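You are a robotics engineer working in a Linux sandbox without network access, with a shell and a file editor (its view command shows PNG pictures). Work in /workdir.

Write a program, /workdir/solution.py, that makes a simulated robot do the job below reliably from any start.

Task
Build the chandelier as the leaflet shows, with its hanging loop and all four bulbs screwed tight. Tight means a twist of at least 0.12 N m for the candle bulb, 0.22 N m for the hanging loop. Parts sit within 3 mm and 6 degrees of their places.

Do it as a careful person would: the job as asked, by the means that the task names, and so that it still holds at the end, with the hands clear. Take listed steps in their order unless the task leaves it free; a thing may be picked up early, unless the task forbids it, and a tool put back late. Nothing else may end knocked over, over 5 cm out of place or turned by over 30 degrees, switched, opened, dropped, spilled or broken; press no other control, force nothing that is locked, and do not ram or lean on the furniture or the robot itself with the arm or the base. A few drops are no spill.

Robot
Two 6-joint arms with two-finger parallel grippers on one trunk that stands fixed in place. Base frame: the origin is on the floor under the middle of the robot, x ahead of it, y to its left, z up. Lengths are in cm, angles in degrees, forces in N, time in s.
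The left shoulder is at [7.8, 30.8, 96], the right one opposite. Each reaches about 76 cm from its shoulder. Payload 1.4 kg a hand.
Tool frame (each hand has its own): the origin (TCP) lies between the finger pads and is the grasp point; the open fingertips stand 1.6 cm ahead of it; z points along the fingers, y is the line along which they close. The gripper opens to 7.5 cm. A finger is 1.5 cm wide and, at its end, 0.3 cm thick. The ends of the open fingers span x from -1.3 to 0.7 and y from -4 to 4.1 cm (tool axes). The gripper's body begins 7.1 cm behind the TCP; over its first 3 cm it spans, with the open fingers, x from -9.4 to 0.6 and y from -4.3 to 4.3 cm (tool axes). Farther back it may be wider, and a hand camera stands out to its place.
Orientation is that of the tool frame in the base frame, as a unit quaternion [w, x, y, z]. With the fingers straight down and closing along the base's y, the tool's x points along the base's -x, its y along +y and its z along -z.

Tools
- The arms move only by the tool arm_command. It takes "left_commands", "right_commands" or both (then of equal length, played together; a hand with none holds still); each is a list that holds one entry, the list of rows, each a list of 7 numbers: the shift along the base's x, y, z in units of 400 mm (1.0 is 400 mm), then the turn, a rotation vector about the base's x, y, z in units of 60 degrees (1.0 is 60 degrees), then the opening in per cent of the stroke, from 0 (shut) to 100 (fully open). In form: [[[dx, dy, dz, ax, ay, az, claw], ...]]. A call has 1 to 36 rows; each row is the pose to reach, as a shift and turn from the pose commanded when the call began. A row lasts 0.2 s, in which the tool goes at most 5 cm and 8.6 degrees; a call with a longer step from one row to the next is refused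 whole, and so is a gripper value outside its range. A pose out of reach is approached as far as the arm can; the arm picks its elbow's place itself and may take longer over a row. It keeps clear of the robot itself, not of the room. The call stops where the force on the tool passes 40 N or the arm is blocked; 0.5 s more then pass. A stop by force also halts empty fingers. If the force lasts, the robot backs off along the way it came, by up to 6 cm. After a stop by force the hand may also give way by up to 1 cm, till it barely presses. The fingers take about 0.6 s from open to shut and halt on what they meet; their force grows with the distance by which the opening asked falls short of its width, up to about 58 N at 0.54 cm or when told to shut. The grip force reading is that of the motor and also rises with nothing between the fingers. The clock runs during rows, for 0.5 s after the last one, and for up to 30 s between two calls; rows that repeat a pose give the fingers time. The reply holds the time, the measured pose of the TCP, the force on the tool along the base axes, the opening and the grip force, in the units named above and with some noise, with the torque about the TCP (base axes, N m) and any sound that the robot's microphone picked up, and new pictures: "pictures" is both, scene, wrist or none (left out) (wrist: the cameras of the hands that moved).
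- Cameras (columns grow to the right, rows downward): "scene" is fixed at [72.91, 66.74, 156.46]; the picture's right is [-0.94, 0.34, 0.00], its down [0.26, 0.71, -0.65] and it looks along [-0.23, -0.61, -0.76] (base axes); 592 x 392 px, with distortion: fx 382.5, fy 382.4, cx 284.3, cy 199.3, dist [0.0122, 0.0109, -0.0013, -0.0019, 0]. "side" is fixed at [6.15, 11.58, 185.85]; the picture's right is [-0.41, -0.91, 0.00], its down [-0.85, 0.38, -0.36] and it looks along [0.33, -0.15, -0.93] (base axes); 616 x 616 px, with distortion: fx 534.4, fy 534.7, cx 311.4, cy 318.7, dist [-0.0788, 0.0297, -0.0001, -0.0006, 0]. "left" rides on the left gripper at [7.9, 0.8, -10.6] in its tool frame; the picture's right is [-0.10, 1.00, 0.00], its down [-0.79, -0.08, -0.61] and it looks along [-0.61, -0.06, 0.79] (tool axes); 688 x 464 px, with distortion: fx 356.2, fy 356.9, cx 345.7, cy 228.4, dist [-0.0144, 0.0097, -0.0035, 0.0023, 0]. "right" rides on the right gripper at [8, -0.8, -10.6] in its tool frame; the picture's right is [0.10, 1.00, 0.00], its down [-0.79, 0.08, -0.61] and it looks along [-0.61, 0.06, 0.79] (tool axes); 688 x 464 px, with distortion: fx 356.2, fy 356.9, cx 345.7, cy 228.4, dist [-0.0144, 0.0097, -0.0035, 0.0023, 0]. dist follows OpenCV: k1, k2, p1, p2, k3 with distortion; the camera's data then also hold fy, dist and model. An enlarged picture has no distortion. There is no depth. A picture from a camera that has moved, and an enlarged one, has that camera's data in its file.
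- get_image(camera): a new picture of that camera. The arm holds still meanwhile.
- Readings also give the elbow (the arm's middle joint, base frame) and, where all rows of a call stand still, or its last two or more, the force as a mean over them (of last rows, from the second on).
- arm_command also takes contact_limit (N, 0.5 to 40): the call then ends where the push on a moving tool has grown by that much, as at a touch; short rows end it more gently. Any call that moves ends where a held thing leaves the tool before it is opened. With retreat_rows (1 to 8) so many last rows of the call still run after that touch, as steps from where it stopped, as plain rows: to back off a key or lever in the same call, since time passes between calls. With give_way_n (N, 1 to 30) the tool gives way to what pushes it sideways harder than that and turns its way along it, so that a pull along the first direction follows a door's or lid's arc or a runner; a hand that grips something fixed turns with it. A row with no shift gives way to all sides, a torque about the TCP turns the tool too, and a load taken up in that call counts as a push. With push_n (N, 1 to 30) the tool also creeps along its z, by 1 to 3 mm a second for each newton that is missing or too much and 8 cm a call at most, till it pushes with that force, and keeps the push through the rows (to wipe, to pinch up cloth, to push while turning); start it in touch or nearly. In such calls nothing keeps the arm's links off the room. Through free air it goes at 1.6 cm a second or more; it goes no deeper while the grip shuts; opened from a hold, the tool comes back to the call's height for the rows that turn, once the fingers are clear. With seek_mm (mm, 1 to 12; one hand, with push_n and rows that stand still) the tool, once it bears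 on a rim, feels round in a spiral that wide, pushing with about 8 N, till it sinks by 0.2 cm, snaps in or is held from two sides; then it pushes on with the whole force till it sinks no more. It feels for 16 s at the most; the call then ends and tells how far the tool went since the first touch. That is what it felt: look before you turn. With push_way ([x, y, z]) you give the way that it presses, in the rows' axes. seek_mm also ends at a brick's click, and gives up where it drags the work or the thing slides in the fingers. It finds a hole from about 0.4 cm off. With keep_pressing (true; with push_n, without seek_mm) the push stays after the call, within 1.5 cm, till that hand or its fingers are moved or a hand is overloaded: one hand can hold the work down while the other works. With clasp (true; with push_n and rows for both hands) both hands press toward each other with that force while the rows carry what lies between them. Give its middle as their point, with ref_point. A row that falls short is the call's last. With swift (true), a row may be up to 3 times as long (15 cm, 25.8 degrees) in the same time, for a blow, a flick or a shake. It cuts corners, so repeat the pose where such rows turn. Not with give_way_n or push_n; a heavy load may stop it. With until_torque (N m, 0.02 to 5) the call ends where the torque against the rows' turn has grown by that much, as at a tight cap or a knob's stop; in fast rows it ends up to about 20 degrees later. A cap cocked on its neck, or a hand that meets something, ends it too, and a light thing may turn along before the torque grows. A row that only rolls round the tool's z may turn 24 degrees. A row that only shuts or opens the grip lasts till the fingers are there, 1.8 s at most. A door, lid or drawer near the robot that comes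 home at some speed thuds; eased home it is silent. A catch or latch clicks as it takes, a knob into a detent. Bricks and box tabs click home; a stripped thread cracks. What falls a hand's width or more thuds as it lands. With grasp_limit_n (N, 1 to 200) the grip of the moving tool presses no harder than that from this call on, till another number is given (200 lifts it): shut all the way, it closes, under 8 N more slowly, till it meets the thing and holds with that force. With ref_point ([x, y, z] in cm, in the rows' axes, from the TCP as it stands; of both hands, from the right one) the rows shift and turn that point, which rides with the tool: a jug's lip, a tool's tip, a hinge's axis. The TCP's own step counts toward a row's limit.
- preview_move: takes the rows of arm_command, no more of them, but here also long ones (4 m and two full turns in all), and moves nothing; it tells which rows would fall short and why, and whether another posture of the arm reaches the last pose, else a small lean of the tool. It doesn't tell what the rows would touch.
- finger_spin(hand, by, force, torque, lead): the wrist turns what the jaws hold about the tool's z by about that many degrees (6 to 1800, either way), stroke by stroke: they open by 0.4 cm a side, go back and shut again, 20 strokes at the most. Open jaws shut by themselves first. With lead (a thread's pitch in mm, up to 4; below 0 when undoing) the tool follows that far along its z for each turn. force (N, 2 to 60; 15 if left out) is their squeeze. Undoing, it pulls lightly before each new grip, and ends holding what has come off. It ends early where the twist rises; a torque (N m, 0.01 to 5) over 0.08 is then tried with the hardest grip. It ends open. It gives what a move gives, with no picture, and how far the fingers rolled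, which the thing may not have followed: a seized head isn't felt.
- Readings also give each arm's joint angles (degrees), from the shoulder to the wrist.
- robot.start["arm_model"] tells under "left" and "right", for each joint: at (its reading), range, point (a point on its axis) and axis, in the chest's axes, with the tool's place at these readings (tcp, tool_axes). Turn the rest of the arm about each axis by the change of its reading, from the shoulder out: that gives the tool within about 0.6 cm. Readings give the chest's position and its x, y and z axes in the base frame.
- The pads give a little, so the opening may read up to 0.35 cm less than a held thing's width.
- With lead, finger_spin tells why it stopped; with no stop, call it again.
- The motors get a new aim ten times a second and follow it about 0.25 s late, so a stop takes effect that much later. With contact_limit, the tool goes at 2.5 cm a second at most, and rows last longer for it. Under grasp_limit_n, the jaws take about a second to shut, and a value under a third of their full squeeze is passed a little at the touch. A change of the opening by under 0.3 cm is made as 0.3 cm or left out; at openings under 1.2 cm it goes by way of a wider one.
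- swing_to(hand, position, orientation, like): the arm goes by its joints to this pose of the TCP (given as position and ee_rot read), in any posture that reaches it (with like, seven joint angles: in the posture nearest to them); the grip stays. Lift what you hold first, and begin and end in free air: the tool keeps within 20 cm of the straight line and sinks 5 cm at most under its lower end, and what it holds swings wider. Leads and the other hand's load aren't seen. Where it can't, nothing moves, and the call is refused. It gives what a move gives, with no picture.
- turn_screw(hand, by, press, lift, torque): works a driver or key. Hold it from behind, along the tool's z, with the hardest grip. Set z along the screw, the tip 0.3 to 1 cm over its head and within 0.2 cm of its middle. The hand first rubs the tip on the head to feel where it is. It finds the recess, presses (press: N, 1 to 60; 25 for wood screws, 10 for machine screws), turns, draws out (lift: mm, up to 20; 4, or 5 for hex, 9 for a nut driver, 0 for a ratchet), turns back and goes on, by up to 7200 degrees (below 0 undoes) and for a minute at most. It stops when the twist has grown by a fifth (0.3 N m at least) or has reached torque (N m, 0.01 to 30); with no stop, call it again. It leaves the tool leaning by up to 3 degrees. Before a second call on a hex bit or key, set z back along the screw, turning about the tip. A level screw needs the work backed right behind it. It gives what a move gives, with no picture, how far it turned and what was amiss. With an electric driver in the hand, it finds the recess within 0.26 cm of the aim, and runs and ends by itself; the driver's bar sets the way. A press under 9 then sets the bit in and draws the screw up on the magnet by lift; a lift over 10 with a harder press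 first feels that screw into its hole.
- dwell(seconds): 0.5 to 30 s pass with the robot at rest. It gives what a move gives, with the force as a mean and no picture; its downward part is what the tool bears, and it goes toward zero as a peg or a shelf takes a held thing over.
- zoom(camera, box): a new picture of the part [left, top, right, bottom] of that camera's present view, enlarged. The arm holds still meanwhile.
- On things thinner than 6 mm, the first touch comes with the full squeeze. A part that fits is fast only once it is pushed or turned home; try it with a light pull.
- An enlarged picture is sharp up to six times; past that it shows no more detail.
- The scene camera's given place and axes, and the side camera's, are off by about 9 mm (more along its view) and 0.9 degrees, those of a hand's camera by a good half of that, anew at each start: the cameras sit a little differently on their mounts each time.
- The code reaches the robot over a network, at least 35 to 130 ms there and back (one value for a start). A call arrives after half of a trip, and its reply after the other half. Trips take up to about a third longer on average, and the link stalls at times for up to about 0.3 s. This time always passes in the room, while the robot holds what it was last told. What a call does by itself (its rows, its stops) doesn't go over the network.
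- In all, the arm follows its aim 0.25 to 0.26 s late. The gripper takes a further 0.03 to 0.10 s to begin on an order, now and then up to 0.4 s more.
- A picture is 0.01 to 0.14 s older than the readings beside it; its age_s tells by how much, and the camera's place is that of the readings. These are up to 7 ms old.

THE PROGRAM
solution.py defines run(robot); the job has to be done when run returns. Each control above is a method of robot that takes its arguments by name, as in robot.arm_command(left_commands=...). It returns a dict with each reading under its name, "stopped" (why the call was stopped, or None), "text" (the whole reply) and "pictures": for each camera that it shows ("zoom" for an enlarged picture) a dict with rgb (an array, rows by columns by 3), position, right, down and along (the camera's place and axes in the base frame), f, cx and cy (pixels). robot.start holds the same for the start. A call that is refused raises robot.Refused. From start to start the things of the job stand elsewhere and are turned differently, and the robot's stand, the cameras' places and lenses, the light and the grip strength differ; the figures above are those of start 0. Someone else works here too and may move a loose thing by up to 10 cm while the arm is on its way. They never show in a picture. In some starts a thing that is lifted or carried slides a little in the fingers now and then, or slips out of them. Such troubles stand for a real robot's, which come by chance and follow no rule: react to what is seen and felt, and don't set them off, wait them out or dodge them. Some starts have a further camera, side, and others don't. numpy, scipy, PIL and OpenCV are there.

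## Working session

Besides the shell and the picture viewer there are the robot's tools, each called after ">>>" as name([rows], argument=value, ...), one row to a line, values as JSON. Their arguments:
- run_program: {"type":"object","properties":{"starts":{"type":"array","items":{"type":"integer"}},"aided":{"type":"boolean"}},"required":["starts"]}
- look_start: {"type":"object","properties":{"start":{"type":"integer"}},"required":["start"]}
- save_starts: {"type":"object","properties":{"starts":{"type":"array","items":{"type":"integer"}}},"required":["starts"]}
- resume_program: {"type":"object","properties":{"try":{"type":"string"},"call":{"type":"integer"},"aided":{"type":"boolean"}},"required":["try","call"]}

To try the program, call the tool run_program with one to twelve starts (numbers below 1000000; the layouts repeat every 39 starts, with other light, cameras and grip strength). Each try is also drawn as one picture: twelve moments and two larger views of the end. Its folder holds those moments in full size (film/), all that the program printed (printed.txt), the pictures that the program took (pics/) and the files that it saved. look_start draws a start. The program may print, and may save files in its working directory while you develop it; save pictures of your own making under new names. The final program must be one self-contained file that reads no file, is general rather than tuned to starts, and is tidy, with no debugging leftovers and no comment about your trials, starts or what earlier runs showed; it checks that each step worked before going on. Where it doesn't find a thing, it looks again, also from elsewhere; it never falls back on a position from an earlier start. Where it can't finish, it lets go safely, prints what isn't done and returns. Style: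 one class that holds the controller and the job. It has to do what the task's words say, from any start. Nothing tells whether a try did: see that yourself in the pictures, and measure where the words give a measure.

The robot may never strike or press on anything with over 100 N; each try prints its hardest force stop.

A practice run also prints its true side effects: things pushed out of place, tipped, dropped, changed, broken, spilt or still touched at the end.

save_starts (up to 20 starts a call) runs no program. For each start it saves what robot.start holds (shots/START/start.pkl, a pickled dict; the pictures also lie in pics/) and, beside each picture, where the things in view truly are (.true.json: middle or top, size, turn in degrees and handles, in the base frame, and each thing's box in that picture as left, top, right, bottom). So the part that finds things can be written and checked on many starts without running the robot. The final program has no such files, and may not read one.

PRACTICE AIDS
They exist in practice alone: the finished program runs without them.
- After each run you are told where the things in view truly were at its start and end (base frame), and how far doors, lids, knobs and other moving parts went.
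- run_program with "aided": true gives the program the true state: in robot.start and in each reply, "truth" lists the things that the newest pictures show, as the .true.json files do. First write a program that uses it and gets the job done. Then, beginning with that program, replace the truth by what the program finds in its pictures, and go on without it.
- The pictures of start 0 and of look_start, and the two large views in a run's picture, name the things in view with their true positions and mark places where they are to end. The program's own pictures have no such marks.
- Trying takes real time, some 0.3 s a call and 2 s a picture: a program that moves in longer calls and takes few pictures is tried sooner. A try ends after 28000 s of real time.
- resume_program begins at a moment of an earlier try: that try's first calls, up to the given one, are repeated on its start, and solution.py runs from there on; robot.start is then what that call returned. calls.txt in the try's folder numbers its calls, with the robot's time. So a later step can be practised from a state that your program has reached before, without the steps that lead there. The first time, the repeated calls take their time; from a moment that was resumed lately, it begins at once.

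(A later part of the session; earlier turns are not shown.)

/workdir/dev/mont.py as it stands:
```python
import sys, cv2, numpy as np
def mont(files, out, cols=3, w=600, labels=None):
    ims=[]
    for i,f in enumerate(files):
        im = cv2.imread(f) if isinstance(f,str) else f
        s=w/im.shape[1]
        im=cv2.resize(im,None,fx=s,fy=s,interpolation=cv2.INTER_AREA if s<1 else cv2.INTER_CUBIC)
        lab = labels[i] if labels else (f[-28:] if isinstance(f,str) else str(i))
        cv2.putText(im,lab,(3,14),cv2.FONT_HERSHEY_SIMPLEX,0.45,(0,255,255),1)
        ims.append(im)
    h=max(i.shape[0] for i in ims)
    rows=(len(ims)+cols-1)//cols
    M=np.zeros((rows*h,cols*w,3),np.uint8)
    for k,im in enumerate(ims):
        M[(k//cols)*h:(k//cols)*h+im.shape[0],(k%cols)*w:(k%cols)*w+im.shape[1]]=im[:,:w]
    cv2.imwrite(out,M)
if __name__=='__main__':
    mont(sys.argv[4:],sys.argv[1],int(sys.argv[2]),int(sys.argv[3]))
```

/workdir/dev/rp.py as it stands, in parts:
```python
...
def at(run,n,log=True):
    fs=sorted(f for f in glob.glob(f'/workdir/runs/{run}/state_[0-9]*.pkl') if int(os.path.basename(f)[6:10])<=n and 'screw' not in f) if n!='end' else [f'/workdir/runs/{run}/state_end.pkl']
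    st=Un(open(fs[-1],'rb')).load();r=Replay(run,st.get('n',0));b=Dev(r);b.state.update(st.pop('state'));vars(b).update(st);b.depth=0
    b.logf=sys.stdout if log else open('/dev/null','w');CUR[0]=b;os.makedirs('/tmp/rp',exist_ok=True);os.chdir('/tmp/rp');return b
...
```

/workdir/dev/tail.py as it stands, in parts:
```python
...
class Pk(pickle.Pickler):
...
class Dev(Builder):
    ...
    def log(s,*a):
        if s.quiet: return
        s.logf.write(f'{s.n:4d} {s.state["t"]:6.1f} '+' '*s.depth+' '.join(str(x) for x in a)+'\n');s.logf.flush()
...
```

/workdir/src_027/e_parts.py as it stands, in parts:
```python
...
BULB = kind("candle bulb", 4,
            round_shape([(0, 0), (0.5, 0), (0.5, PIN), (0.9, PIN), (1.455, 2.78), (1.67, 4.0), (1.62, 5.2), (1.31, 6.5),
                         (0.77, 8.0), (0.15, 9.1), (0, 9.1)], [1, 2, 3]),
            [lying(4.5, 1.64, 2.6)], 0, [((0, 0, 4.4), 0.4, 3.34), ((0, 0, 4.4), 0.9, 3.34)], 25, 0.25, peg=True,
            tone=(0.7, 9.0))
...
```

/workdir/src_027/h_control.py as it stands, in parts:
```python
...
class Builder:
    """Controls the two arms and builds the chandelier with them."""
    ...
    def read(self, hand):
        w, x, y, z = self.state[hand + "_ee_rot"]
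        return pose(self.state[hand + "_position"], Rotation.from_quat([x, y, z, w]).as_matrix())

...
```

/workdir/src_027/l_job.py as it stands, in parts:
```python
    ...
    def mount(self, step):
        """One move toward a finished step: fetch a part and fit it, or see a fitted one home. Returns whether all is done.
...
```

```bash
cd /workdir/dev; cat tail.py rp.py mock.py bs.py lg.sh ed.py build.py st.py
```

```text
# ---- development tail
import pickle,time,os,traceback,functools,sys
np.set_printoptions(precision=2,suppress=True,linewidth=200)
KINDS={k:v for k,v in list(globals().items()) if isinstance(v,Record) and hasattr(v,'rests')}
class Pk(pickle.Pickler):
    def persistent_id(s,o):
        if isinstance(o,Record):
            for k,v in KINDS.items():
                if o is v: return ('k',k)
                if o is v.shape: return ('s',k)
class Un(pickle.Unpickler):
    def persistent_load(s,p): return KINDS[p[1]] if p[0]=='k' else KINDS[p[1]].shape
def dump_state(b,f):
    for a in b.arms.values(): a.lens.rgb=None;a.lens.maps={}
    Pk(open(f,'wb')).dump({k:v for k,v in vars(b).items() if k not in('robot','logf','state','last_view','prev_views')}|{'state':{k:v for k,v in b.state.items() if k not in('pictures','arm_model','truth')}})
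def overlay(view,things):
    im=view.rgb[:,:,::-1].copy();block_view(view,things)
    for t in things:
        d=outline(view,t.shape,t.frame,t)
        for p in d.pixels: cv2.circle(im,tuple(np.round(p*16).astype(int)),13,(0,255,0),-1,cv2.LINE_AA,4)
    return im
def short(x):
    if isinstance(x,Record):
        if hasattr(x,'rests'): return x.name
        if hasattr(x,'rating'): return f'{x.kind.name.split()[-1]}@{middle_of(x)}'
        if hasattr(x,'mouth'): return f'seat:{x.kind.name.split()[-1]}{round(heading((x.base or x).frame[:3,0]))}'
        if hasattr(x,'rgb'): return 'view'
        return '{'+' '.join(f'{k}={short(v)}' for k,v in vars(x).items() if k not in('lane',))+'}'
    if isinstance(x,np.ndarray) and x.shape==(4,4): return f'<{x[:3,3]} tilt {np.degrees(np.arccos(min(1,abs(x[2,2])))):.0f} yaw {heading(x[:3,0]):.0f}>'
    if isinstance(x,(float,np.floating)): return f'{x:.2f}'
    if isinstance(x,(list,tuple)): return '['+', '.join(short(y) for y in x[:4])+(']' if len(x)<5 else '...]')
    return str(x).replace('\n',' ')[:80]
class Dev(Builder):
    n=0;depth=0;last_view=None
    quiet=0;record=False
    def log(s,*a):
        if s.quiet: return
        s.logf.write(f'{s.n:4d} {s.state["t"]:6.1f} '+' '*s.depth+' '.join(str(x) for x in a)+'\n');s.logf.flush()
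    def call(s,control,**k):
        r=super().call(control,**k);s.n+=1
        if s.record:
            with open('replies.pkl','ab') as f: pickle.dump((s.n,control,{**{a:b for a,b in r.items() if a!='truth'},'pictures':{c:{**p,'rgb':cv2.imencode('.png',p['rgb'],[cv2.IMWRITE_PNG_COMPRESSION,1])[1]} for c,p in (r.get('pictures') or {}).items()}}),f)
        more=[l for l in r['text'].split('\n') if l.strip() and 'stops so far' not in l and not l.strip().startswith(('left','right','chest','t:','pictures'))] if control not in('zoom','get_image') else []
        if more or r.get('stopped'): s.log('!',r.get('stopped'),*more)
        return r
    def look(s,*a,**k):
        v=super().look(*a,**k);v.n=s.n;s.last_view=v;s.prev_views=(getattr(s,'prev_views',[])+[v])[-2:];return v
    def follow(s,hand,path,force=None,*a,**k):
        try: return super().follow(hand,path,force,*a,**k)
        finally:
            arm=s.arms[hand];e=gap(s.read(hand),links(hand,np.array(path)[-1])[3])
            s.log('.',hand[0],len(path),s.tool(hand)[:3,3],'miss',e,'' if force is None else f'F{np.reshape(force,(-1,3))[-1]}',np.array(s.state[hand+'_force']).round(0),f'op {s.state[hand+"_opening"]}',*(['tip',carry(arm.item.frame,arm.item.kind.tip)-getattr(s,'mouth',np.zeros(3))] if arm.item else []))
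    def tip_from(s,hand,frame):
        r=super().tip_from(hand,frame);s.log('tip',r);return r
    def tipped(s,hand,frame,lean,shift):
        s.mouth=carry(frame,s.arms[hand].item.kind.tip);return super().tipped(hand,frame,lean,shift)
def wrap_(name,save=False,pic=False,args=True):
    inner=getattr(Dev,name)
    def f(s,*a,**k):
        if save: dump_state(s,f'state_{s.n:04d}_{name}.pkl')
        t0=time.process_time()
        if not name.startswith(('choose','in_the','grip','twist','sight','height','aim')): s.log(name,*[short(x) for x in a if args])
        s.depth+=1;s.quiet+=name=='choose_site';held={h:x.held for h,x in s.arms.items()};r='EXC'
        try:
            r=inner(s,*a,**k);return r
        except Setback as e: r='SETBACK '+str(e);raise
        finally:
            s.depth-=1;s.quiet-=name=='choose_site';dt=time.process_time()-t0;extra=[]
            if name=='sight_held': extra=[gap(s.arms[a[0]].held,held[a[0]])]
            if name=='sight_loose': extra=[short(a[1]),round(a[1].rating,2)]
            if r is not None or extra: s.log('->',name,short(r),*extra,f'cpu {dt:.1f}' if dt>0.5 else '')
            if pic and s.last_view is not None: cv2.imwrite(f'v{s.last_view.n:04d}_{name}.jpg',np.hstack([cv2.resize(overlay(v,s.things),(688,464)) for v in (s.prev_views if name=='aim_at' else [s.last_view])]))
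    setattr(Dev,name,f)
_best_fit=best_fit;CUR=[None]
def best_fit(views,shape,frames,*a,**k):
    r=_best_fit(views,shape,frames,*a,**k)
    if CUR[0] and sys._getframe(1).f_code.co_name not in('polish','discover'): CUR[0].log('fit',sys._getframe(1).f_code.co_name,f'{r[1]:.2f} share {r[2]:.2f}',gap(r[0],frames[0]))
    return r
for _n in('survey','mount','make_room','screw'):
    if hasattr(Dev,_n): wrap_(_n,save=True,args=_n!='mount')
for _n in('choose','choose_spot','choose_strokes','choose_slide','choose_site','in_the_way','take','insert','set_down','slide_hub','feel_in','comb','find_chandelier','twist','grip','sight_held','finish','inspect','rock','lower'):
    if hasattr(Dev,_n): wrap_(_n,args=_n in('comb',))
for _n in('sight_loose','aim_at','height_of'): wrap_(_n,pic=True,args=False)
def run(robot):
    if robot.start['t']>1: robot.start['pictures']=pickle.load(open('/workdir/shots/0/start.pkl','rb'))['pictures']
    Dev.record=True;b=Dev(robot);b.logf=open('log.txt','w');CUR[0]=b
    if os.path.exists('/workdir/dev/resume.txt') and robot.start['t']>1:
        st=Un(open(open('/workdir/dev/resume.txt').read().strip(),'rb')).load();st.pop('state');vars(b).update(st);b.depth=0
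    import builtins;globals()['print']=lambda *a:(b.log('PRINT',*a),builtins.print(*a))
    try: b.build()
    except BaseException: b.log(traceback.format_exc());traceback.print_exc(limit=-2)
    dump_state(b,'state_end.pkl');print('calls',b.n,'cpu',round(time.process_time()),'MB',__import__('resource').getrusage(0).ru_maxrss//1024,'seated',sum(bool(p.part) for st in b.steps for p in st))
_persist=Dev.recover
def _rec(s):
    if s.setbacks>3: raise RuntimeError('dev abort')
    _persist(s)
Dev.recover=_rec
"replay helpers: from rp import *; b=at('024_start2',97); b.look(...) etc."
import sys,glob,pickle,os,json
from build import devsource
exec(devsource())
class Replay:
    class Refused(Exception): pass
    def __init__(s,run,n):
        s.start=pickle.load(open('/workdir/shots/0/start.pkl','rb'));s.rep={};s.n=n
        p=f'/workdir/runs/{run}/replies.pkl'
        if os.path.exists(p):
            with open(p,'rb') as f:
                try:
                    while True: k,c,r=pickle.load(f);s.rep[k]=(c,r)
                except EOFError: pass
    def get(s,k):
        c,r=s.rep[k];return c,{**r,'pictures':{a:{**p,'rgb':cv2.imdecode(p['rgb'],1)} for a,p in r['pictures'].items()}}
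    def __getattr__(s,name):
        def f(**k):
            s.n+=1
            if s.n not in s.rep: raise EOFError('end of record')
            c,r=s.get(s.n)
            if c!=name: raise EOFError(f'diverged at {s.n}: {name} for {c}')
            return r
        return f
def at(run,n,log=True):
    fs=sorted(f for f in glob.glob(f'/workdir/runs/{run}/state_[0-9]*.pkl') if int(os.path.basename(f)[6:10])<=n and 'screw' not in f) if n!='end' else [f'/workdir/runs/{run}/state_end.pkl']
    st=Un(open(fs[-1],'rb')).load();r=Replay(run,st.get('n',0));b=Dev(r);b.state.update(st.pop('state'));vars(b).update(st);b.depth=0
    b.logf=sys.stdout if log else open('/dev/null','w');CUR[0]=b;os.makedirs('/tmp/rp',exist_ok=True);os.chdir('/tmp/rp');return b
def picture(path):
    j=json.load(open(path[:-4]+'.json'));j['rgb']=cv2.imread(path)[:,:,::-1].copy();return j
"kinematic dry run of the plan: python mock.py map..."
import sys,pickle,time,os
from build import devsource
exec(devsource())
ALL={q.name:q for q in AT_START+(LEAFLET,RACK,ARM)}
class Rob:
    Refused=KeyError
    def __init__(s):
        s.start=pickle.load(open('/workdir/shots/0/start.pkl','rb'));s.st={k:v for k,v in s.start.items() if k!='pictures'};s.b=None
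        s.cmd={h:pose(s.st[h+'_position'],Rotation.from_quat(np.roll(s.st[h+'_ee_rot'],-1)).as_matrix()) for h in SIDE}
    def arm_command(s,**k):
        for h in SIDE:
            if h+'_commands' in k:
                rows=np.array(k[h+'_commands'][0]);assert len(rows)<=36
                T=[s.cmd[h]]+[nudge(s.cmd[h],r[:6]*([40]*3+[60]*3)) for r in rows]
                for a,b in zip(T,T[1:]):
                    g=gap(b,a);assert length(g[:3])<=5 and length(g[3:])<=8.6,g
                s.cmd[h]=T[-1];s.st['t']+=0.2*len(rows)+0.6
                p=s.b.wish if s.b.wish is not None else T[-1]
                s.st[h+'_position']=list(p[:3,3]);s.st[h+'_ee_rot']=list(np.roll(Rotation.from_matrix(p[:3,:3]).as_quat(),1))
                s.st[h+'_opening']=max(rows[-1,6]*.075,s.b.width)
        return dict(s.st,stopped=None,text='')
    def get_image(s,camera,box=None):
        b=s.b;arm=b.arms[camera];L=arm.lens;size=np.array([688,464]);f,c=356.,np.array([345.,228.])
        if box is not None:
            k=688/(box[2]-box[0]);f*=k;c=(c-box[:2])*k
        cam=b.read(camera)@MOUNT[camera];im=np.full((464,688,3),(200,160,110),np.uint8)
        v=Record(f=f,centre=c,size=size,frame=camera_pose(camera,b.joints(camera),arm.errors,arm.play),opening=s.st[camera+'_opening'],mount=nudge(MOUNT[camera],arm.errors[15:]));block_view(v,b.things)
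        for t in b.things:
            d=outline(v,t.shape,t.frame,t)
            for p,a in zip(d.pixels,d.across):
                p=p-a*0.9;e=np.array([-a[1],a[0]])*d.scale*0.17
                cv2.line(im,tuple(np.round((p-e)*16).astype(int)),tuple(np.round((p+e)*16).astype(int)),(60,50,40),1,cv2.LINE_AA,4)
        pic=dict(rgb=im,f=f,cx=c[0],cy=c[1],position=cam[:3,3],right=cam[:3,0],down=cam[:3,1],along=cam[:3,2])
        return dict(s.st,stopped=None,text='',pictures={camera if box is None else 'zoom':pic})
    def zoom(s,camera,box): return s.get_image(camera,box)
VISION=bool(os.environ.get('V'))
class Mock(Dev):
    wish=None;width=0;strokes=0
    def follow(s,hand,path,*a,**k):
        s.wish=links(hand,np.array(path)[-1])[3];return super().follow(hand,path,*a,**k)
    def close_on(s,plan):
        s.width=grasps_of(plan.item.kind).width-.1;super().close_on(plan)
    def grip(s,hand,*a):
        s.wish=s.read(hand);return super().grip(hand,*a)
    def look(s,*a,**k):
        s.pics+=1
        return super().look(*a,**k) if VISION else 1
    if not VISION:
        def sight_loose(s,h,i): s.pics+=1;return True
        def sight_held(s,*a): return True
        def sight_base(s,v,base,*a): return base.frame
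        def height_of(s,v,item): return item.frame[2,3]-s.seat_pose(item.seat)[2,3]
        def search(s,*a,**k): pass
    def twist(s,h):
        p=[p for st in s.steps for p in st if p.part and not p.done][0]
        return 0.45 if p.turned>(1380 if p.kind is LOOP else 1080) else 0.0
def mock(n):
    V,T,err=pickle.load(open(f'/tmp/map{n}.pkl','rb'));del V
    r=Rob();b=r.b=Mock(r);b.pics=0;b.logf=open(f'/tmp/mock{n}.txt','w');CUR[0]=b
    b.things=[thing(ALL[q],f) for q,f in T]
    full=[t for t in b.things if t.kind is FULL_RACK][0];b.forget(full);rack=thing(RACK,full.frame);b.things+=[rack]+[thing(ARM,rack.frame@p,rack) for p in RACK_PLACES]
    for t in b.things:
        if t.kind is BULB and is_upright(t.frame): t.holder=[u for u in b.things if u.kind is BLOCK][0]
    b.hub=[t for t in b.things if t.kind is HUB][0]
    x0,y0=full.frame[0,3]-7.8,full.frame[1,3]+4.95;b.table=Record(near=x0-7.5,left=y0+39,right=y0-90.5,top=TABLE)
    for h in SIDE: b.arms[h].errors=err[h]
    return b
if __name__=='__main__':
  os.chdir('/tmp')
  for n in sys.argv[1:]:
    b=mock(n);t0=time.process_time()
    try: b.build()
    except BaseException: traceback.print_exc(limit=-3)
    print(n,'calls',b.n,'t',round(b.state['t']),'pics',b.pics,'cpu',round(time.process_time()-t0),'seated',sum(bool(p.part) for st in b.steps for p in st))
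import sys,glob,re,pickle,numpy as np
from scipy.spatial.transform import Rotation as R
def rot(r,h): w,x,y,z=r[h+'_ee_rot'];return R.from_quat([x,y,z,w]).as_matrix()
def load(d):
    out={};f=open(d+'/replies.pkl','rb')
    while True:
        try: n,c,r=pickle.load(f);r.pop('pictures',None);out[n]=r
        except EOFError: return out
rows=[]
for d in sorted(glob.glob(f'/workdir/runs/{sys.argv[1]}_*')):
    rep=load(d);kind=None;cur=None
    for l in open(d+'/log.txt'):
        m=re.search(r'-> choose \{cost=\S+ item=(\w+)@.*hand=(\w+).* tilt (\d+) yaw (\S+)>',l)
        if m: kind,hand,g=m[1],m[2],f't{m[3]}y{m[4]}';k=0
        w=l.split()
        if kind!=sys.argv[2] or len(w)<3: continue
        if w[2]=='feel_in': cur=dict(run=d.split('start')[1],n=int(w[0]),g=g,k=k,tips=[],hand=hand,ok=0,base=[],held=[]);rows.append(cur);k+=1
        elif cur is None: continue
        elif w[2]=='tip': cur['tips'].append((int(w[0]),np.array(re.findall(r'-?\d+\.\d*',l.split('tip')[1]),float)))
        elif w[2]=='fit' and w[3]=='sight_base': cur['base'].append(w[4])
        elif 'sight_held True' in l: cur['held'].append(np.array(re.findall(r'-?\d+\.\d*',l.split('True')[1])[:6],float))
        elif '-> feel_in <' in l: cur['ok']=1
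        if w[2]=='.' and w[4]=='16' and 'a' not in cur and cur['tips']:
            n=int(w[0]);A,B=rot(rep[n-1],hand),rot(rep[n],hand);v=R.from_matrix(A@B.T).as_rotvec();way=np.cross(v,[0,0,1]);way/=np.linalg.norm(way)
            cur['a']=np.array([way,np.cross([0,0,1],way),[0,0,1]]);cur['y']=abs(way@B[:,1]);cur['sw']=n
for i,c in enumerate(rows):
    if 'a' not in c: continue
    t=[v for n,v in c['tips'] if n<c['sw']][-1];e=[v for n,v in c['tips'] if n==c['sw']]
    if not e: continue
    f=lambda v:' '.join(f'{x*100:4.0f}' for x in c['a']@v)
    nx=rows[i+1] if i+1<len(rows) and rows[i+1]['k'] else None
    print(f"{c['run']:>2} {c['n']:4} {c['hand'][0]} {c['g']:8} #{c['k']} y{c['y']:.1f} |{f(t)} |{f(e[0])} | {'OK' if c['ok'] else '  '} {' '.join(c['base'])} {'turn %.0f'%nx['held'][0][4] if nx and nx['held'] else ''}")
#!/bin/bash
# lg.sh run from to [all]
awk -v a=$2 -v b=$3 '$1>=a && $1<=b' /workdir/runs/$1/log.txt | grep -v -e ' comb \[hub, arm\]' -e '-> comb True' -e '-> sight_held' -e ' mount $' -e '-> mount False' | if [ -z "$4" ]; then grep -v '^ *[0-9]* *[0-9.]* *\. '; else cat; fi | sed -E 's/ +/ /g; s/\[ /[/g; s/ \]/]/g; s/([ [-])0\./\1./g' | cut -c1-${W:-190}
def sub(f,a,b,n=1):
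    f='/workdir/src/'+f if '/' not in f else f
    s=open(f).read();assert a in s,(f,a);open(f,'w').write(s.replace(a,b) if n==0 else s.replace(a,b,n))
def between(f,a,b,new):
    f='/workdir/src/'+f if '/' not in f else f
    s=open(f).read();i=s.index(a);j=s.index(b,i) if b else len(s);open(f,'w').write(s[:i]+new+s[j:])
import glob,sys
def source(): return ''.join(open(f).read().rstrip('\n')+'\n\n\n' for f in sorted(glob.glob('/workdir/src/*.py'))).replace('\n\n\n    ','\n\n    ').rstrip('\n')+'\n'
def devsource(): return source()+'\n\n'+open('/workdir/dev/tail.py').read()
if __name__=='__main__':
    s=source() if sys.argv[1:]==['final'] else devsource()+'\n'.join(sys.argv[1:])+'\n'
    compile(s,'solution.py','exec');open('/workdir/solution.py','w').write(s)
import sys,glob,re,collections
tot=collections.defaultdict(lambda:[0,0])
for d in sorted(glob.glob(f'/workdir/runs/{sys.argv[1]}_*')):
    L=open(d+'/log.txt').read().split('\n');kind=None;out=[];cur=None
    for l in L:
        m=re.search(r'-> choose \{cost=\S+ item=(\w+)@.*hand=(\w).* tilt (\d+) yaw (\S+)>',l)
        if m: kind=m[1];out.append(f'\n  {l.split()[0]} {kind} {m[2]} t{m[3]} y{m[4]}:')
        w=l.split()
        if len(w)>2 and w[2]=='feel_in': cur=[];out.append(cur);tot[kind][0]+=1
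        elif len(w)>2 and w[2]=='tip' and cur is not None: cur.append(re.findall(r'-?\d+\.\d*',l.split('tip')[1]))
        elif '-> feel_in <' in l: cur.append('OK');cur=None;tot[kind][1]+=1
        elif '-> inspect' in l: out.append(' h'+w[4])
    if len(sys.argv)>2:
        txt=''.join(o if isinstance(o,str) else ' ['+' '.join(x if isinstance(x,str) else ','.join(str(round(float(v)*100)) for v in x) for x in o[-2-('OK' in o):])+f'{"*"*(len(o)-2-("OK" in o))}]' for o in out)
        print(d.split('/')[-1]+''.join('\n'+t for t in txt.split('\n') if re.search(sys.argv[2],t)))
print({k:f'{v[1]}/{v[0]}' for k,v in tot.items()})
```

```bash
cd /workdir/dev; python bs.py 027 bulb | cut -c1-90
```

```text
12  604 l t45y0    #0 y0.4 |  11   18   61 |  36   24   29 |    0.80 turn 6
12  617 l t45y0    #1 y0.3 | -39   -4    0 |   5   -5  -16 |    0.83 turn 3
12  626 l t45y0    #2 y0.4 | -23    3   -1 |  12   -5  -39 |    0.86 0.75 turn 2
12  637 l t45y0    #3 y0.3 |  -8   -2  -20 |  -4   -3  -39 |    0.75 0.76 turn 2
12  646 l t45y0    #4 y0.3 | -10   -1  -11 |   0  -12  -40 |    0.80 0.81 
12  670 l t45y0    #0 y0.3 | -14    0    3 |  -2   -4  -38 |    0.74 0.75 turn 2
12  679 l t45y0    #1 y0.4 | -43   -4   23 |  18    3  -39 |    0.81 0.73 turn 8
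12  688 l t45y0    #2 y0.3 | -24  -13  -18 |  27    4  -21 |    0.56 0.49 turn 8
12  699 l t45y0    #3 y0.4 |  -9    7  -45 |  48    9 -122 |    0.50 turn 1
12  710 l t45y0    #4 y0.3 | -27  -31  -46 |   1  -26  -94 | OK 0.63 0.55 0.56 0.68 0.42 0
12  748 r t45y0    #0 y0.3 |  -9   -3   33 |  -8    0  -29 |    0.28 0.52 turn 2
12  759 r t45y0    #1 y0.4 | -30   18   44 | -20   25   38 |    0.46 0.31 turn 7
12  770 r t45y0    #2 y0.3 | -42   38  -73 | -48   38 -107 |    0.67 0.81 turn -0
12  783 r t45y0    #3 y0.3 | -32  -23  -74 |  76  -37 -138 |    0.80 turn -3
12  796 r t45y0    #4 y0.4 |  -1   25  -63 | -17   68 -105 |    0.74 0.82 
12  824 r t45y0    #0 y0.3 | -21   -4   22 | -10  -14  -41 |    0.43 0.63 turn 0
12  833 r t45y0    #1 y0.3 |  -8  -14   15 |  16  -18  -50 | OK 0.45 0.52 0.61 0.61 
12  913 r t52y-15  #0 y0.3 | -19   -1   13 |  38  -11  -38 |    0.56 0.42 turn -5
12  922 r t52y-15  #1 y0.3 | -14    1   25 |   9  -18  -35 |    0.33 0.35 turn 1
12  931 r t52y-15  #2 y0.3 | -11    1   16 |  31   -9  -31 |    0.67 0.58 turn -5
12  940 r t52y-15  #3 y0.3 | -33   -4   18 |  24  -12  -36 |    0.60 0.56 turn 3
12  949 r t52y-15  #4 y0.1 | -23    2  -14 |  15   12  -40 |    0.67 0.53 
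12  973 r t52y-15  #0 y0.2 | -11   -2   28 |  22  -41  -34 |    0.36 0.41 turn 0
12  982 r t52y-15  #1 y0.3 | -12   -4   23 |  39  -20  -29 |    0.56 0.37 turn -4
12  991 r t52y-15  #2 y0.3 | -19   -5   18 |   7  -15  -39 |    0.56 0.45 turn -1
12 1000 r t52y-15  #3 y0.3 | -24   -1  -19 |  -4   -2  -37 |    0.55 0.53 turn 2
12 1009 r t52y-15  #4 y0.3 | -14    4   24 |  14   -8  -37 |    0.59 0.48 
12 1033 r t52y-15  #0 y0.3 | -20  -10   -8 |   3  -11  -24 |    0.57 0.57 turn 0
12 1042 r t52y-15  #1 y0.4 | -14   -1  -27 | -10    3  -42 |    0.54 0.51 turn 1
12 1051 r t52y-15  #2 y0.4 | -33   -4   20 | -15  -10  -49 | OK 0.45 0.43 0.55 0.55 0.53 
12 1120 l t60y15   #0 y0.5 | -29   -5  -26 |  -8   -8  -50 | OK 0.72 0.67 0.66 0.59 0.57 
12 1199 r t60y165  #0 y0.7 | -24  -26  -50 | -50  -11  -67 |    0.21 0.40 turn -4
12 1212 r t60y165  #1 y0.8 | -32   -0   -5 | -18   -3  -60 | OK 0.63 0.62 0.58 0.62 
15  550 r t45y0    #0 y0.4 | -21  -12   25 |  39   -9  -25 |    0.44 turn -5
15  559 r t45y0    #1 y0.4 | -16   -2  -14 | -12  -12  -49 | OK 0.24 0.57 0.55 0.55 0.51 
15  626 r t45y0    #0 y0.3 | -18   -2    8 |  14    2  -53 | OK 0.44 0.56 0.60 
15  694 r t68y-15  #0 y0.4 | -16   -3    1 |   4   -3  -49 | OK 0.57 0.54 0.53 0.68 0.69 
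15  763 r t75y180  #0 y1.0 | -27    4  -12 |  -4    5  -68 | OK 0.46 0.49 0.55 0.63 0.54 0
17  571 r t45y0    #0 y0.2 | -19   11   13 | -15   -3  -47 | OK 0.42 0.58 0.47 0.57 0.59 0
17  647 r t60y0    #0 y0.5 | -13   -0   15 |  -6    2  -41 |    0.72 0.69 turn 0
17  656 r t60y0    #1 y0.3 | -26    8  -30 |   1    0  -53 | OK 0.64 0.59 0.66 0.70 0.68 
17  720 r t82y180  #0 y1.0 | -19   -4  -27 | -40    7  -56 | OK 0.52 0.56 0.59 
17  791 l t75y150  #0 y0.8 | -27   -4  -23 | -10  -11  -64 | OK 0.25 0.25 0.58 0.64 
18  578 r t52y0    #0 y0.3 |  -8    4  -16 | -19  -19  -36 |    0.60 0.61 turn 2
18  587 r t52y0    #1 y0.3 | -23   13   12 |   5   -4  -51 | OK 0.58 0.52 0.03 0.47 0.54 0
18  658 r t45y0    #0 y0.5 | -40   -0   31 |  -2    5  -31 |    0.54 0.66 turn 0
18  667 r t45y0    #1 y0.4 |  -5   -3  -11 |  44   -9  -25 |    0.58 0.55 turn -7
18  676 r t45y0    #2 y0.5 | -44   -4   15 |  22   -2  -45 |    0.43 0.58 turn 1
18  685 r t45y0    #3 y0.5 |  -7   -7    2 |  43   -8  -34 |    0.43 0.49 turn -7
18  694 r t45y0    #4 y0.5 | -28    1    0 |  13   -2  -58 | OK 0.52 0.58 0.58 0.57 0.60 
18  780 r t75y180  #0 y0.7 | -18    1  -18 | -16   -8  -80 | OK 0.39 0.17 0.71 0.46 0.51 0
18  879 l t52y15   #0 y0.5 | -31    8  -12 |   4   -3  -75 | OK 0.53 0.55 0.76 0.63 0.51 0
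39  578 r t45y0    #0 y0.5 | -38   -5   11 |  -4    2  -49 | OK 0.49 0.69 0.59 0.63 0.69 
39  644 l t45y0    #0 y0.5 | -12    1  -27 |  -8   -9  -48 | OK 0.70 0.70 0.72 0.59 0.56 
39  710 r t45y0    #0 y0.2 | -20   -1  -25 | -24  -10  -47 | OK 0.48 0.61 0.51 0.62 0.61 0
39  800 r t45y0    #0 y0.4 | -32    2   17 | -23    1  -44 |    0.24 turn 2
39  809 r t45y0    #1 y0.4 | -39   -5   19 |   1   -6  -30 |    0.23 0.59 turn 1
39  818 r t45y0    #2 y0.4 | -25   -6   27 | -22   -8  -34 |    0.40 0.60 turn 2
39  827 r t45y0    #3 y0.4 | -35    3   51 |  17  -25  -27 |    0.42 turn 8
39  838 r t45y0    #4 y0.6 |  -9   -7    8 | 373 -178 -618 |     
 4  630 r t52y0    #0 y0.4 | -11    8  -12 |  19   -3  -36 |    0.68 0.61 turn 1
 4  639 r t52y0    #1 y0.5 | -42    4   25 |  -4   -3  -37 |    0.51 0.56 turn 1
 4  648 r t52y0    #2 y0.3 | -11    7  -25 |   9   -5  -30 |    0.59 0.43 turn 1
 4  657 r t52y0    #3 y0.6 | -30    3   26 | -13    4  -33 |    0.59 0.63 turn 2
 4  666 r t52y0    #4 y0.5 | -20   -6  -28 |  -4   -9  -47 | OK 0.64 0.66 0.54 0.63 0.64 
 4  732 r t60y180  #0 y1.0 | -23  -16   23 |  35  -36   -1 |    0.22 0.28 turn 0
 4  741 r t60y180  #1 y1.0 |  -7  -30   22 |  33  -43   -2 |    0.44 0.42 turn 0
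 4  754 r t60y180  #2 y1.0 | -16   15   16 |  61   47   -7 |    0.40 0.47 turn 0
 4  765 r t60y180  #3 y1.0 | -20   -9  -15 | -22  -19  -64 | OK 0.40 0.45 0.59 0.63 
 4  832 r t52y0    #0 y0.2 | -35    7  -21 |  -6   -5  -41 |    0.55 0.54 turn 1
 4  841 r t52y0    #1 y0.3 | -25   -7  -29 | -24   -7  -48 | OK 0.55 0.55 0.49 0.56 0.70 0
 4  924 r t45y0    #0 y0.4 |  -7   -4   26 |   2   26  -37 |     turn 2
 4  935 r t45y0    #1 y0.3 | -18    9   24 |   3    6  -36 |    0.45 turn 1
 4  944 r t45y0    #2 y0.3 | -23    0   18 |  51   -8  -31 |    0.49 turn 2
 4  953 r t45y0    #3 y0.2 | -19    6   22 |  51  -19    0 |     turn 1
 4  962 r t45y0    #4 y0.2 | -14    5   22 |  63  -13   -4 |    0.34 
 4  986 r t45y0    #0 y0.3 | -13   -4   -7 |   4    1  -36 |     turn 1
 4  995 r t45y0    #1 y0.3 | -27    1  -19 |   2   -4  -44 |     turn 0
 4 1004 r t45y0    #2 y0.8 | -18   -4   16 |  31  -31  -38 |     turn -8
 4 1013 r t45y0    #3 y0.9 | -17  -14   25 |  27  -29  -64 | OK 0.31 0.46 0.63 0.64 
42  564 r t45y0    #0 y0.4 | -33   -4   27 |  -7   -1  -33 |    0.44 0.52 turn 2
42  573 r t45y0    #1 y0.3 | -13   -9   15 |   6  -18  -37 |    0.48 turn 7
42  582 r t45y0    #2 y0.3 | -34   10   -8 |  12   -9  -12 |    0.77 turn 9
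42  595 r t45y0    #3 y0.3 | -47   32  -51 |   3   21  -92 | OK 0.74 0.71 0.54 0.60 0.65 -
42  693 r t60y180  #0 y0.5 | -37    3   10 |  81   16  -15 |    0.29 0.22 turn -1
42  702 r t60y180  #1 y0.5 | -26   15   -5 |  28   32  -69 | OK 0.30 0.26 0.60 0.60 0.52 
42  777 r t45y0    #0 y0.4 | -46  -12    4 |  -2   -2  -51 | OK 0.44 0.51 0.49 0.69 0.68 
42  861 r t45y15   #0 y0.3 | -29   11   10 |  20    9  -43 |     turn 1
42  870 r t45y15   #1 y0.4 |  -7    8   16 |  22   16  -39 |     turn 4
42  879 r t45y15   #2 y0.3 |  -9   -4   12 |  15  -10  -44 |    0.77 turn -3
42  888 r t45y15   #3 y0.4 | -38   10   23 | -29   20   19 |    0.42 turn 6
42  897 r t45y15   #4 y0.3 | -37    3   25 |  10    7  -36 |    0.49 
42  921 r t45y15   #0 y0.3 | -16   -4   15 |  48  -16  -34 |    0.48 0.53 turn -6
42  930 r t45y15   #1 y0.3 | -44   -1   31 |  15   -8  -33 |    0.30 0.69 turn 2
42  939 r t45y15   #2 y0.3 | -13    0  -18 |  40  -10  -30 |    0.62 0.55 turn -8
42  948 r t45y15   #3 y0.9 | -29    7   19 |  -5   -3  -43 |    0.62 0.55 turn 1
42  957 r t45y15   #4 y0.6 | -42  -10   31 | -33  -14   27 |    0.71 0.71 
42  981 r t45y15   #0 y0.3 | -25    5   12 |  17    6  -44 |     turn 6
42  990 r t45y15   #1 y0.3 | -23   15   25 |  22   13  -34 |    0.41 turn 7
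42 1003 r t45y15   #2 y0.5 | -35    8   25 | -35   34   11 |    0.30 turn -1
42 1012 r t45y15   #3 y0.5 | -31    3   27 | -28   42  -10 |     turn 0
42 1021 r t45y15   #4 y0.2 | -28    5   11 |  25  -17  -49 | OK 0.75 0.66 0.45 0.52 0.52 
44  560 l t45y0    #0 y0.4 | -39   -5    9 |  26  -11  -48 | OK 0.76 0.76 0.67 0.59 0.62 
44  626 r t45y0    #0 y0.4 | -11    8  -22 | -13    9  -42 |    0.49 0.64 turn 2
44  635 r t45y0    #1 y0.5 | -19    3  -21 | -19    8  -38 |    0.52 0.60 turn 3
44  644 r t45y0    #2 y0.6 | -40   10   20 | -31   42    8 |    0.49 0.59 turn 6
44  653 r t45y0    #3 y0.2 | -15  -13    5 |  -9   -3  -13 |    0.67 turn -6
44  662 r t45y0    #4 y0.2 | -29  -11  -25 |  19    1  -40 |    0.58 0.51 
44  686 r t52y0    #0 y0.5 | -31   -4    9 |   5   -7  -52 | OK 0.62 0.67 0.57 0.60 0.43 0
44  783 r t75y165  #0 y0.5 | -20   22  -44 |  18   32  -67 | OK 0.34 0.48 0.68 0.72 0.60 
44  868 r t60y180  #0 y0.7 | -22   -2   19 | 110   54 -134 |    0.36 0.37 turn 0
44  877 r t60y180  #1 y0.6 | -25   14   31 |  93   43 -126 |    0.38 0.41 turn -2
44  944 r t60y180  #0 y0.4 | -30   11    6 |  73   11  -54 |    0.25 0.23 turn 7
48  600 l t23y90   #0 y1.0 | -27    6   -5 |  -1   -8  -63 | OK 0.77 0.72 0.59 0.54 0.58 
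48  666 l t45y0    #0 y0.5 | -38    3   -1 |  55  -11  -58 |    0.70 0.78 turn 4
48  675 l t45y0    #1 y0.5 | -15   -6   16 |  78  -10   -7 |    0.37 0.44 turn -2
48  684 l t45y0    #2 y0.3 | -37   -4  -31 | -19   -3  -53 | OK 0.66 0.45 0.50 0.48 0.43 
48  749 r t45y0    #0 y0.4 | -24    4   16 | 100   15  -22 |    0.39 0.50 turn 5
48  758 r t45y0    #1 y0.4 | -15   10    6 |  54   13  -53 |    0.49 0.44 turn 5
48  767 r t45y0    #2 y0.4 | -27    0   13 |  61   14  -16 |    0.54 0.76 turn 8
48  776 r t45y0    #3 y0.3 |  -9    7    3 |  58   -1    1 |    0.38 0.82 turn -0
48  789 r t45y0    #4 y0.5 | -15    9    9 | -20   14    0 |     
48  821 r t45y0    #0 y0.3 | -14   -6  -21 |  48  -10  -51 |    0.50 0.50 turn -4
```

```bash
cd /workdir/runs; ls 027_start42/v0[5-6]*aim* 027_start44/v08*aim* 027_start48/v07*aim*; cd /workdir; python dev/mont.py /tmp/a.png 1 1376 runs/027_start42/v0566_aim_at.jpg runs/027_start44/v0870_aim_at.jpg runs/027_start48/v0751_aim_at.jpg
```

```text
027_start42/v0501_aim_at.jpg
027_start42/v0504_aim_at.jpg
027_start42/v0522_aim_at.jpg
027_start42/v0525_aim_at.jpg
027_start42/v0545_aim_at.jpg
027_start42/v0548_aim_at.jpg
027_start42/v0566_aim_at.jpg
027_start42/v0569_aim_at.jpg
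027_start42/v0575_aim_at.jpg
027_start42/v0578_aim_at.jpg
027_start42/v0584_aim_at.jpg
027_start42/v0587_aim_at.jpg
027_start42/v0597_aim_at.jpg
027_start42/v0600_aim_at.jpg
027_start42/v0695_aim_at.jpg
027_start42/v0698_aim_at.jpg
027_start44/v0870_aim_at.jpg
027_start44/v0873_aim_at.jpg
027_start44/v0879_aim_at.jpg
027_start44/v0882_aim_at.jpg
027_start44/v0888_aim_at.jpg
027_start48/v0751_aim_at.jpg
027_start48/v0754_aim_at.jpg
027_start48/v0760_aim_at.jpg
027_start48/v0763_aim_at.jpg
027_start48/v0769_aim_at.jpg
027_start48/v0772_aim_at.jpg
027_start48/v0778_aim_at.jpg
027_start48/v0781_aim_at.jpg
027_start48/v0791_aim_at.jpg
027_start48/v0794_aim_at.jpg
```

View /tmp/a.png

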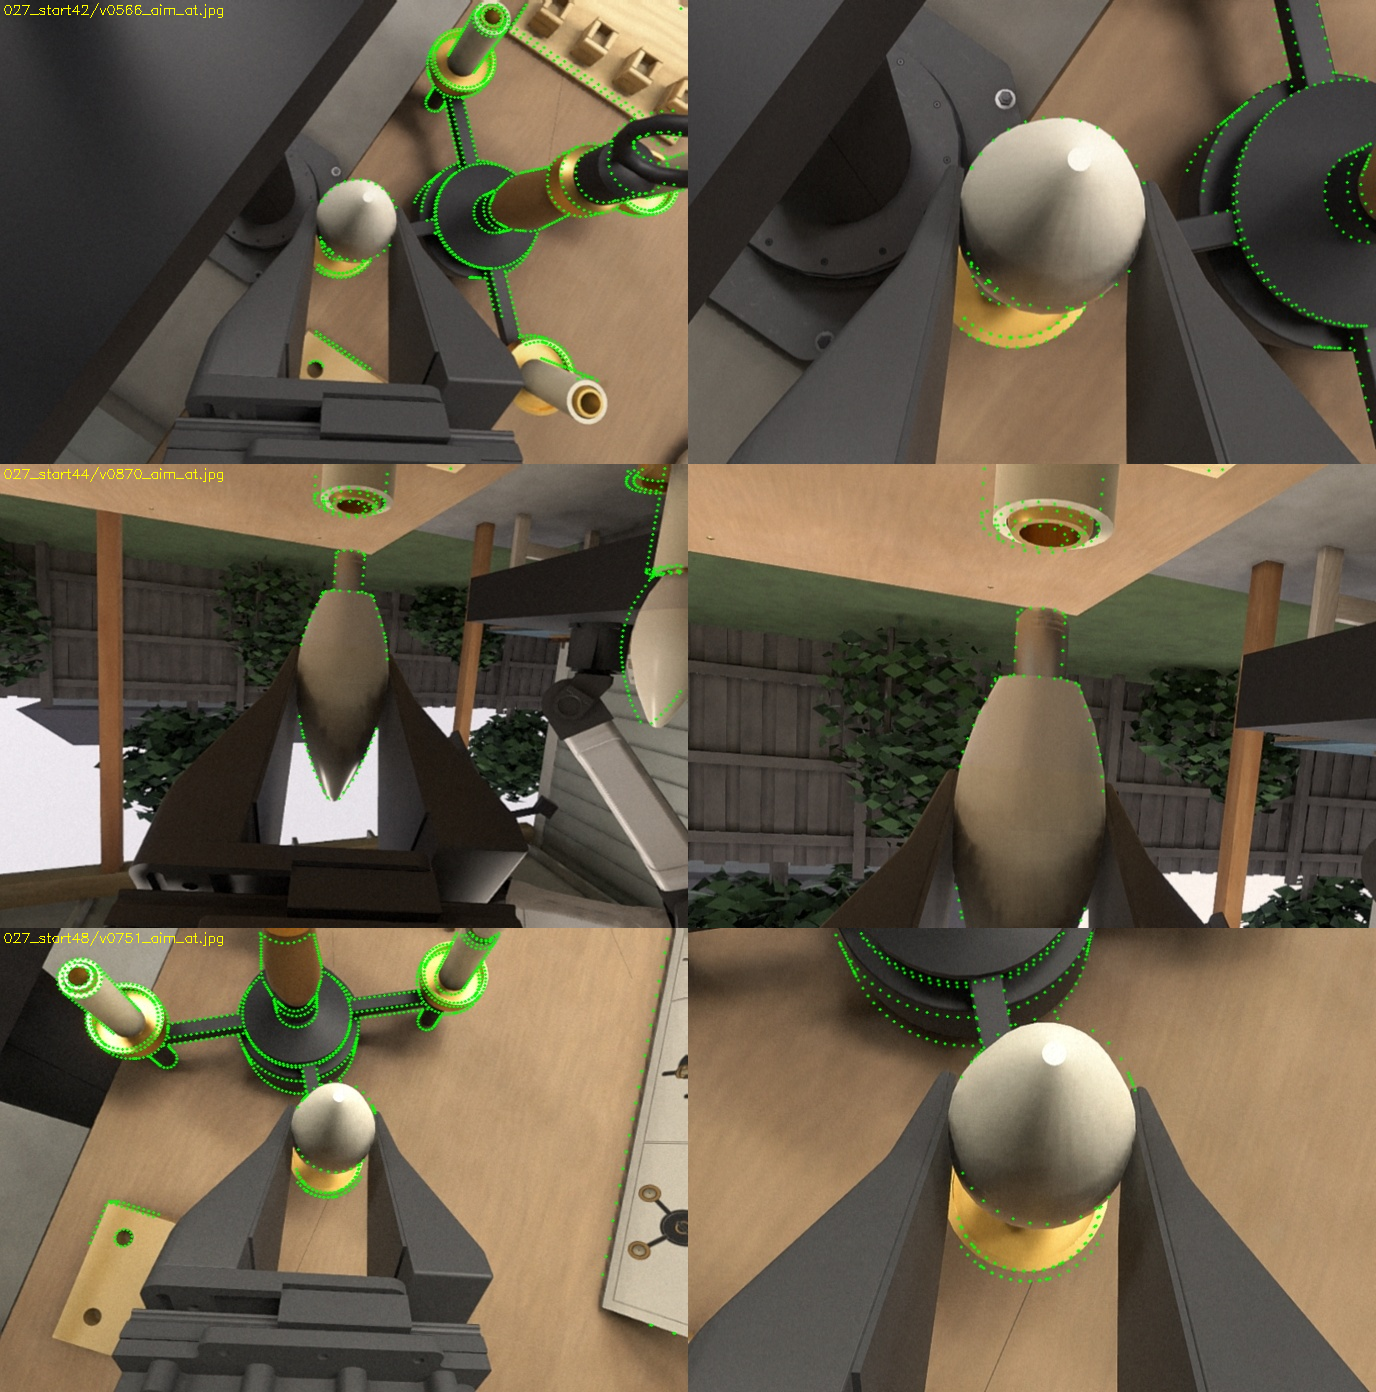

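```bash
cd /workdir/dev; cat > col1.py <<'EOF'
from rp import *
import io,copy
out=[]
for st in sys.argv[1:]:
    run='027_start'+st
    L=open(f'/workdir/runs/{run}/log.txt').read().split('\n')
    ns=[int(l.split()[0]) for l in L if '-> choose {' in l and 'item=bulb' in l]
    for n in ns:
        b=at(run,n,False)
        old=Builder.sight_held
        def sh(s,hand,views,old=old):
            arm=s.arms[hand]
            if arm.item.kind is BULB and len(views)==2:
                for v in views: v.maps.clear()
                s.dump=io.BytesIO()
                vs=[Record(**{**vars(v),'blockers':[],'rgb':cv2.imencode('.jpg',v.rgb,[1,97])[1]}) for v in views]
                with open(f'/tmp/col/{st}_{s.n:04d}.pkl','wb') as f:
                    Pk(f).dump(dict(views=vs,hand=hand,first=s.first,arms={h:Record(**{**vars(a),'lens':None}) for h,a in s.arms.items()},things=s.things,hub=s.hub,steps=s.steps,place=s.place,state={k:v for k,v in s.state.items() if k not in('pictures','arm_model','truth')}))
                s.first=False
            return old(s,hand,views)
        b.sight_held=lambda h,v:sh(b,h,v)
        oa=b.aim_at
        def aa(h,p,oa=oa): b.place=p;return oa(h,p)
        b.aim_at=aa;b.first=True
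        b.finish=lambda p:None
        try: b.mount(b.steps[-1])
        except (Setback,EOFError) as e: print(st,n,e)
EOF
mkdir -p /tmp/col; (python col1.py 12 15 17 18 39 > /tmp/c1.txt 2>&1 &); python col1.py 4 42 44 48; sleep 20; cat /tmp/c1.txt; ls /tmp/col | wc -l
```

```text
Traceback (most recent call last):
  File "/workdir/dev/col1.py", line 26, in <module>
    try: b.mount(b.steps[-1])
         ~~~~~~~^^^^^^^^^^^^^
  File "<string>", line 2244, in f
  File "<string>", line 2199, in dump_state
_pickle.PicklingError: Can't pickle <function <lambda> at 0x7facc2d0c9a0>: attribute lookup <lambda> on __main__ failed
0Traceback (most recent call last):
  File "/workdir/dev/col1.py", line 26, in <module>
    try: b.mount(b.steps[-1])
         ~~~~~~~^^^^^^^^^^^^^
  File "<string>", line 2244, in f
  File "<string>", line 2199, in dump_state
_pickle.PicklingError: Can't pickle <function <lambda> at 0x7fa1d436b7e0>: attribute lookup <lambda> on __main__ failed
```

```bash
cd /workdir/dev; sed -i 's/^import io,copy/import io,copy,rp;rp.dump_state=lambda *a:None/' col1.py; (python col1.py 12 15 17 18 39 > /tmp/c1.txt 2>&1 &); python col1.py 4 42 44 48; sleep 20; cat /tmp/c1.txt; ls /tmp/col | wc -l
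```

```text
4 917 the candle bulb does not go onto its seat
42 835 the seat of the candle bulb is not where it was
42 854 the candle bulb does not go onto its seat
42 914 the candle bulb does not go onto its seat
42 1080 no hand can move the candle bulb
42 1080 no hand can move the candle bulb
42 1080 no hand can move the candle bulb
42 1080 no hand can move the candle bulb
44 618 the candle bulb does not go onto its seat
44 861 the seat of the candle bulb is not where it was
44 898 the seat of the candle bulb is not where it was
44 917 the seat of the candle bulb is not where it was
44 936 the seat of the candle bulb is not where it was
48 741 the candle bulb does not go onto its seat
48 814 the right arm was stopped: stopped in row 12 (right hand): the force on the tool passed its limit at 40 N (the readings are from after the stop); the commanded pose is now the measured one
48 847 the seat of the candle bulb is not where it was
12 597 the candle bulb does not go onto its seat
12 740 the candle bulb does not go onto its seat
12 906 the candle bulb does not go onto its seat
12 966 the candle bulb does not go onto its seat
17 778 the candle bulb has moved
17 780 the candle bulb has moved
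18 753 the seat of the candle bulb is not where it was
39 792 the candle bulb does not go onto its seat
256
```

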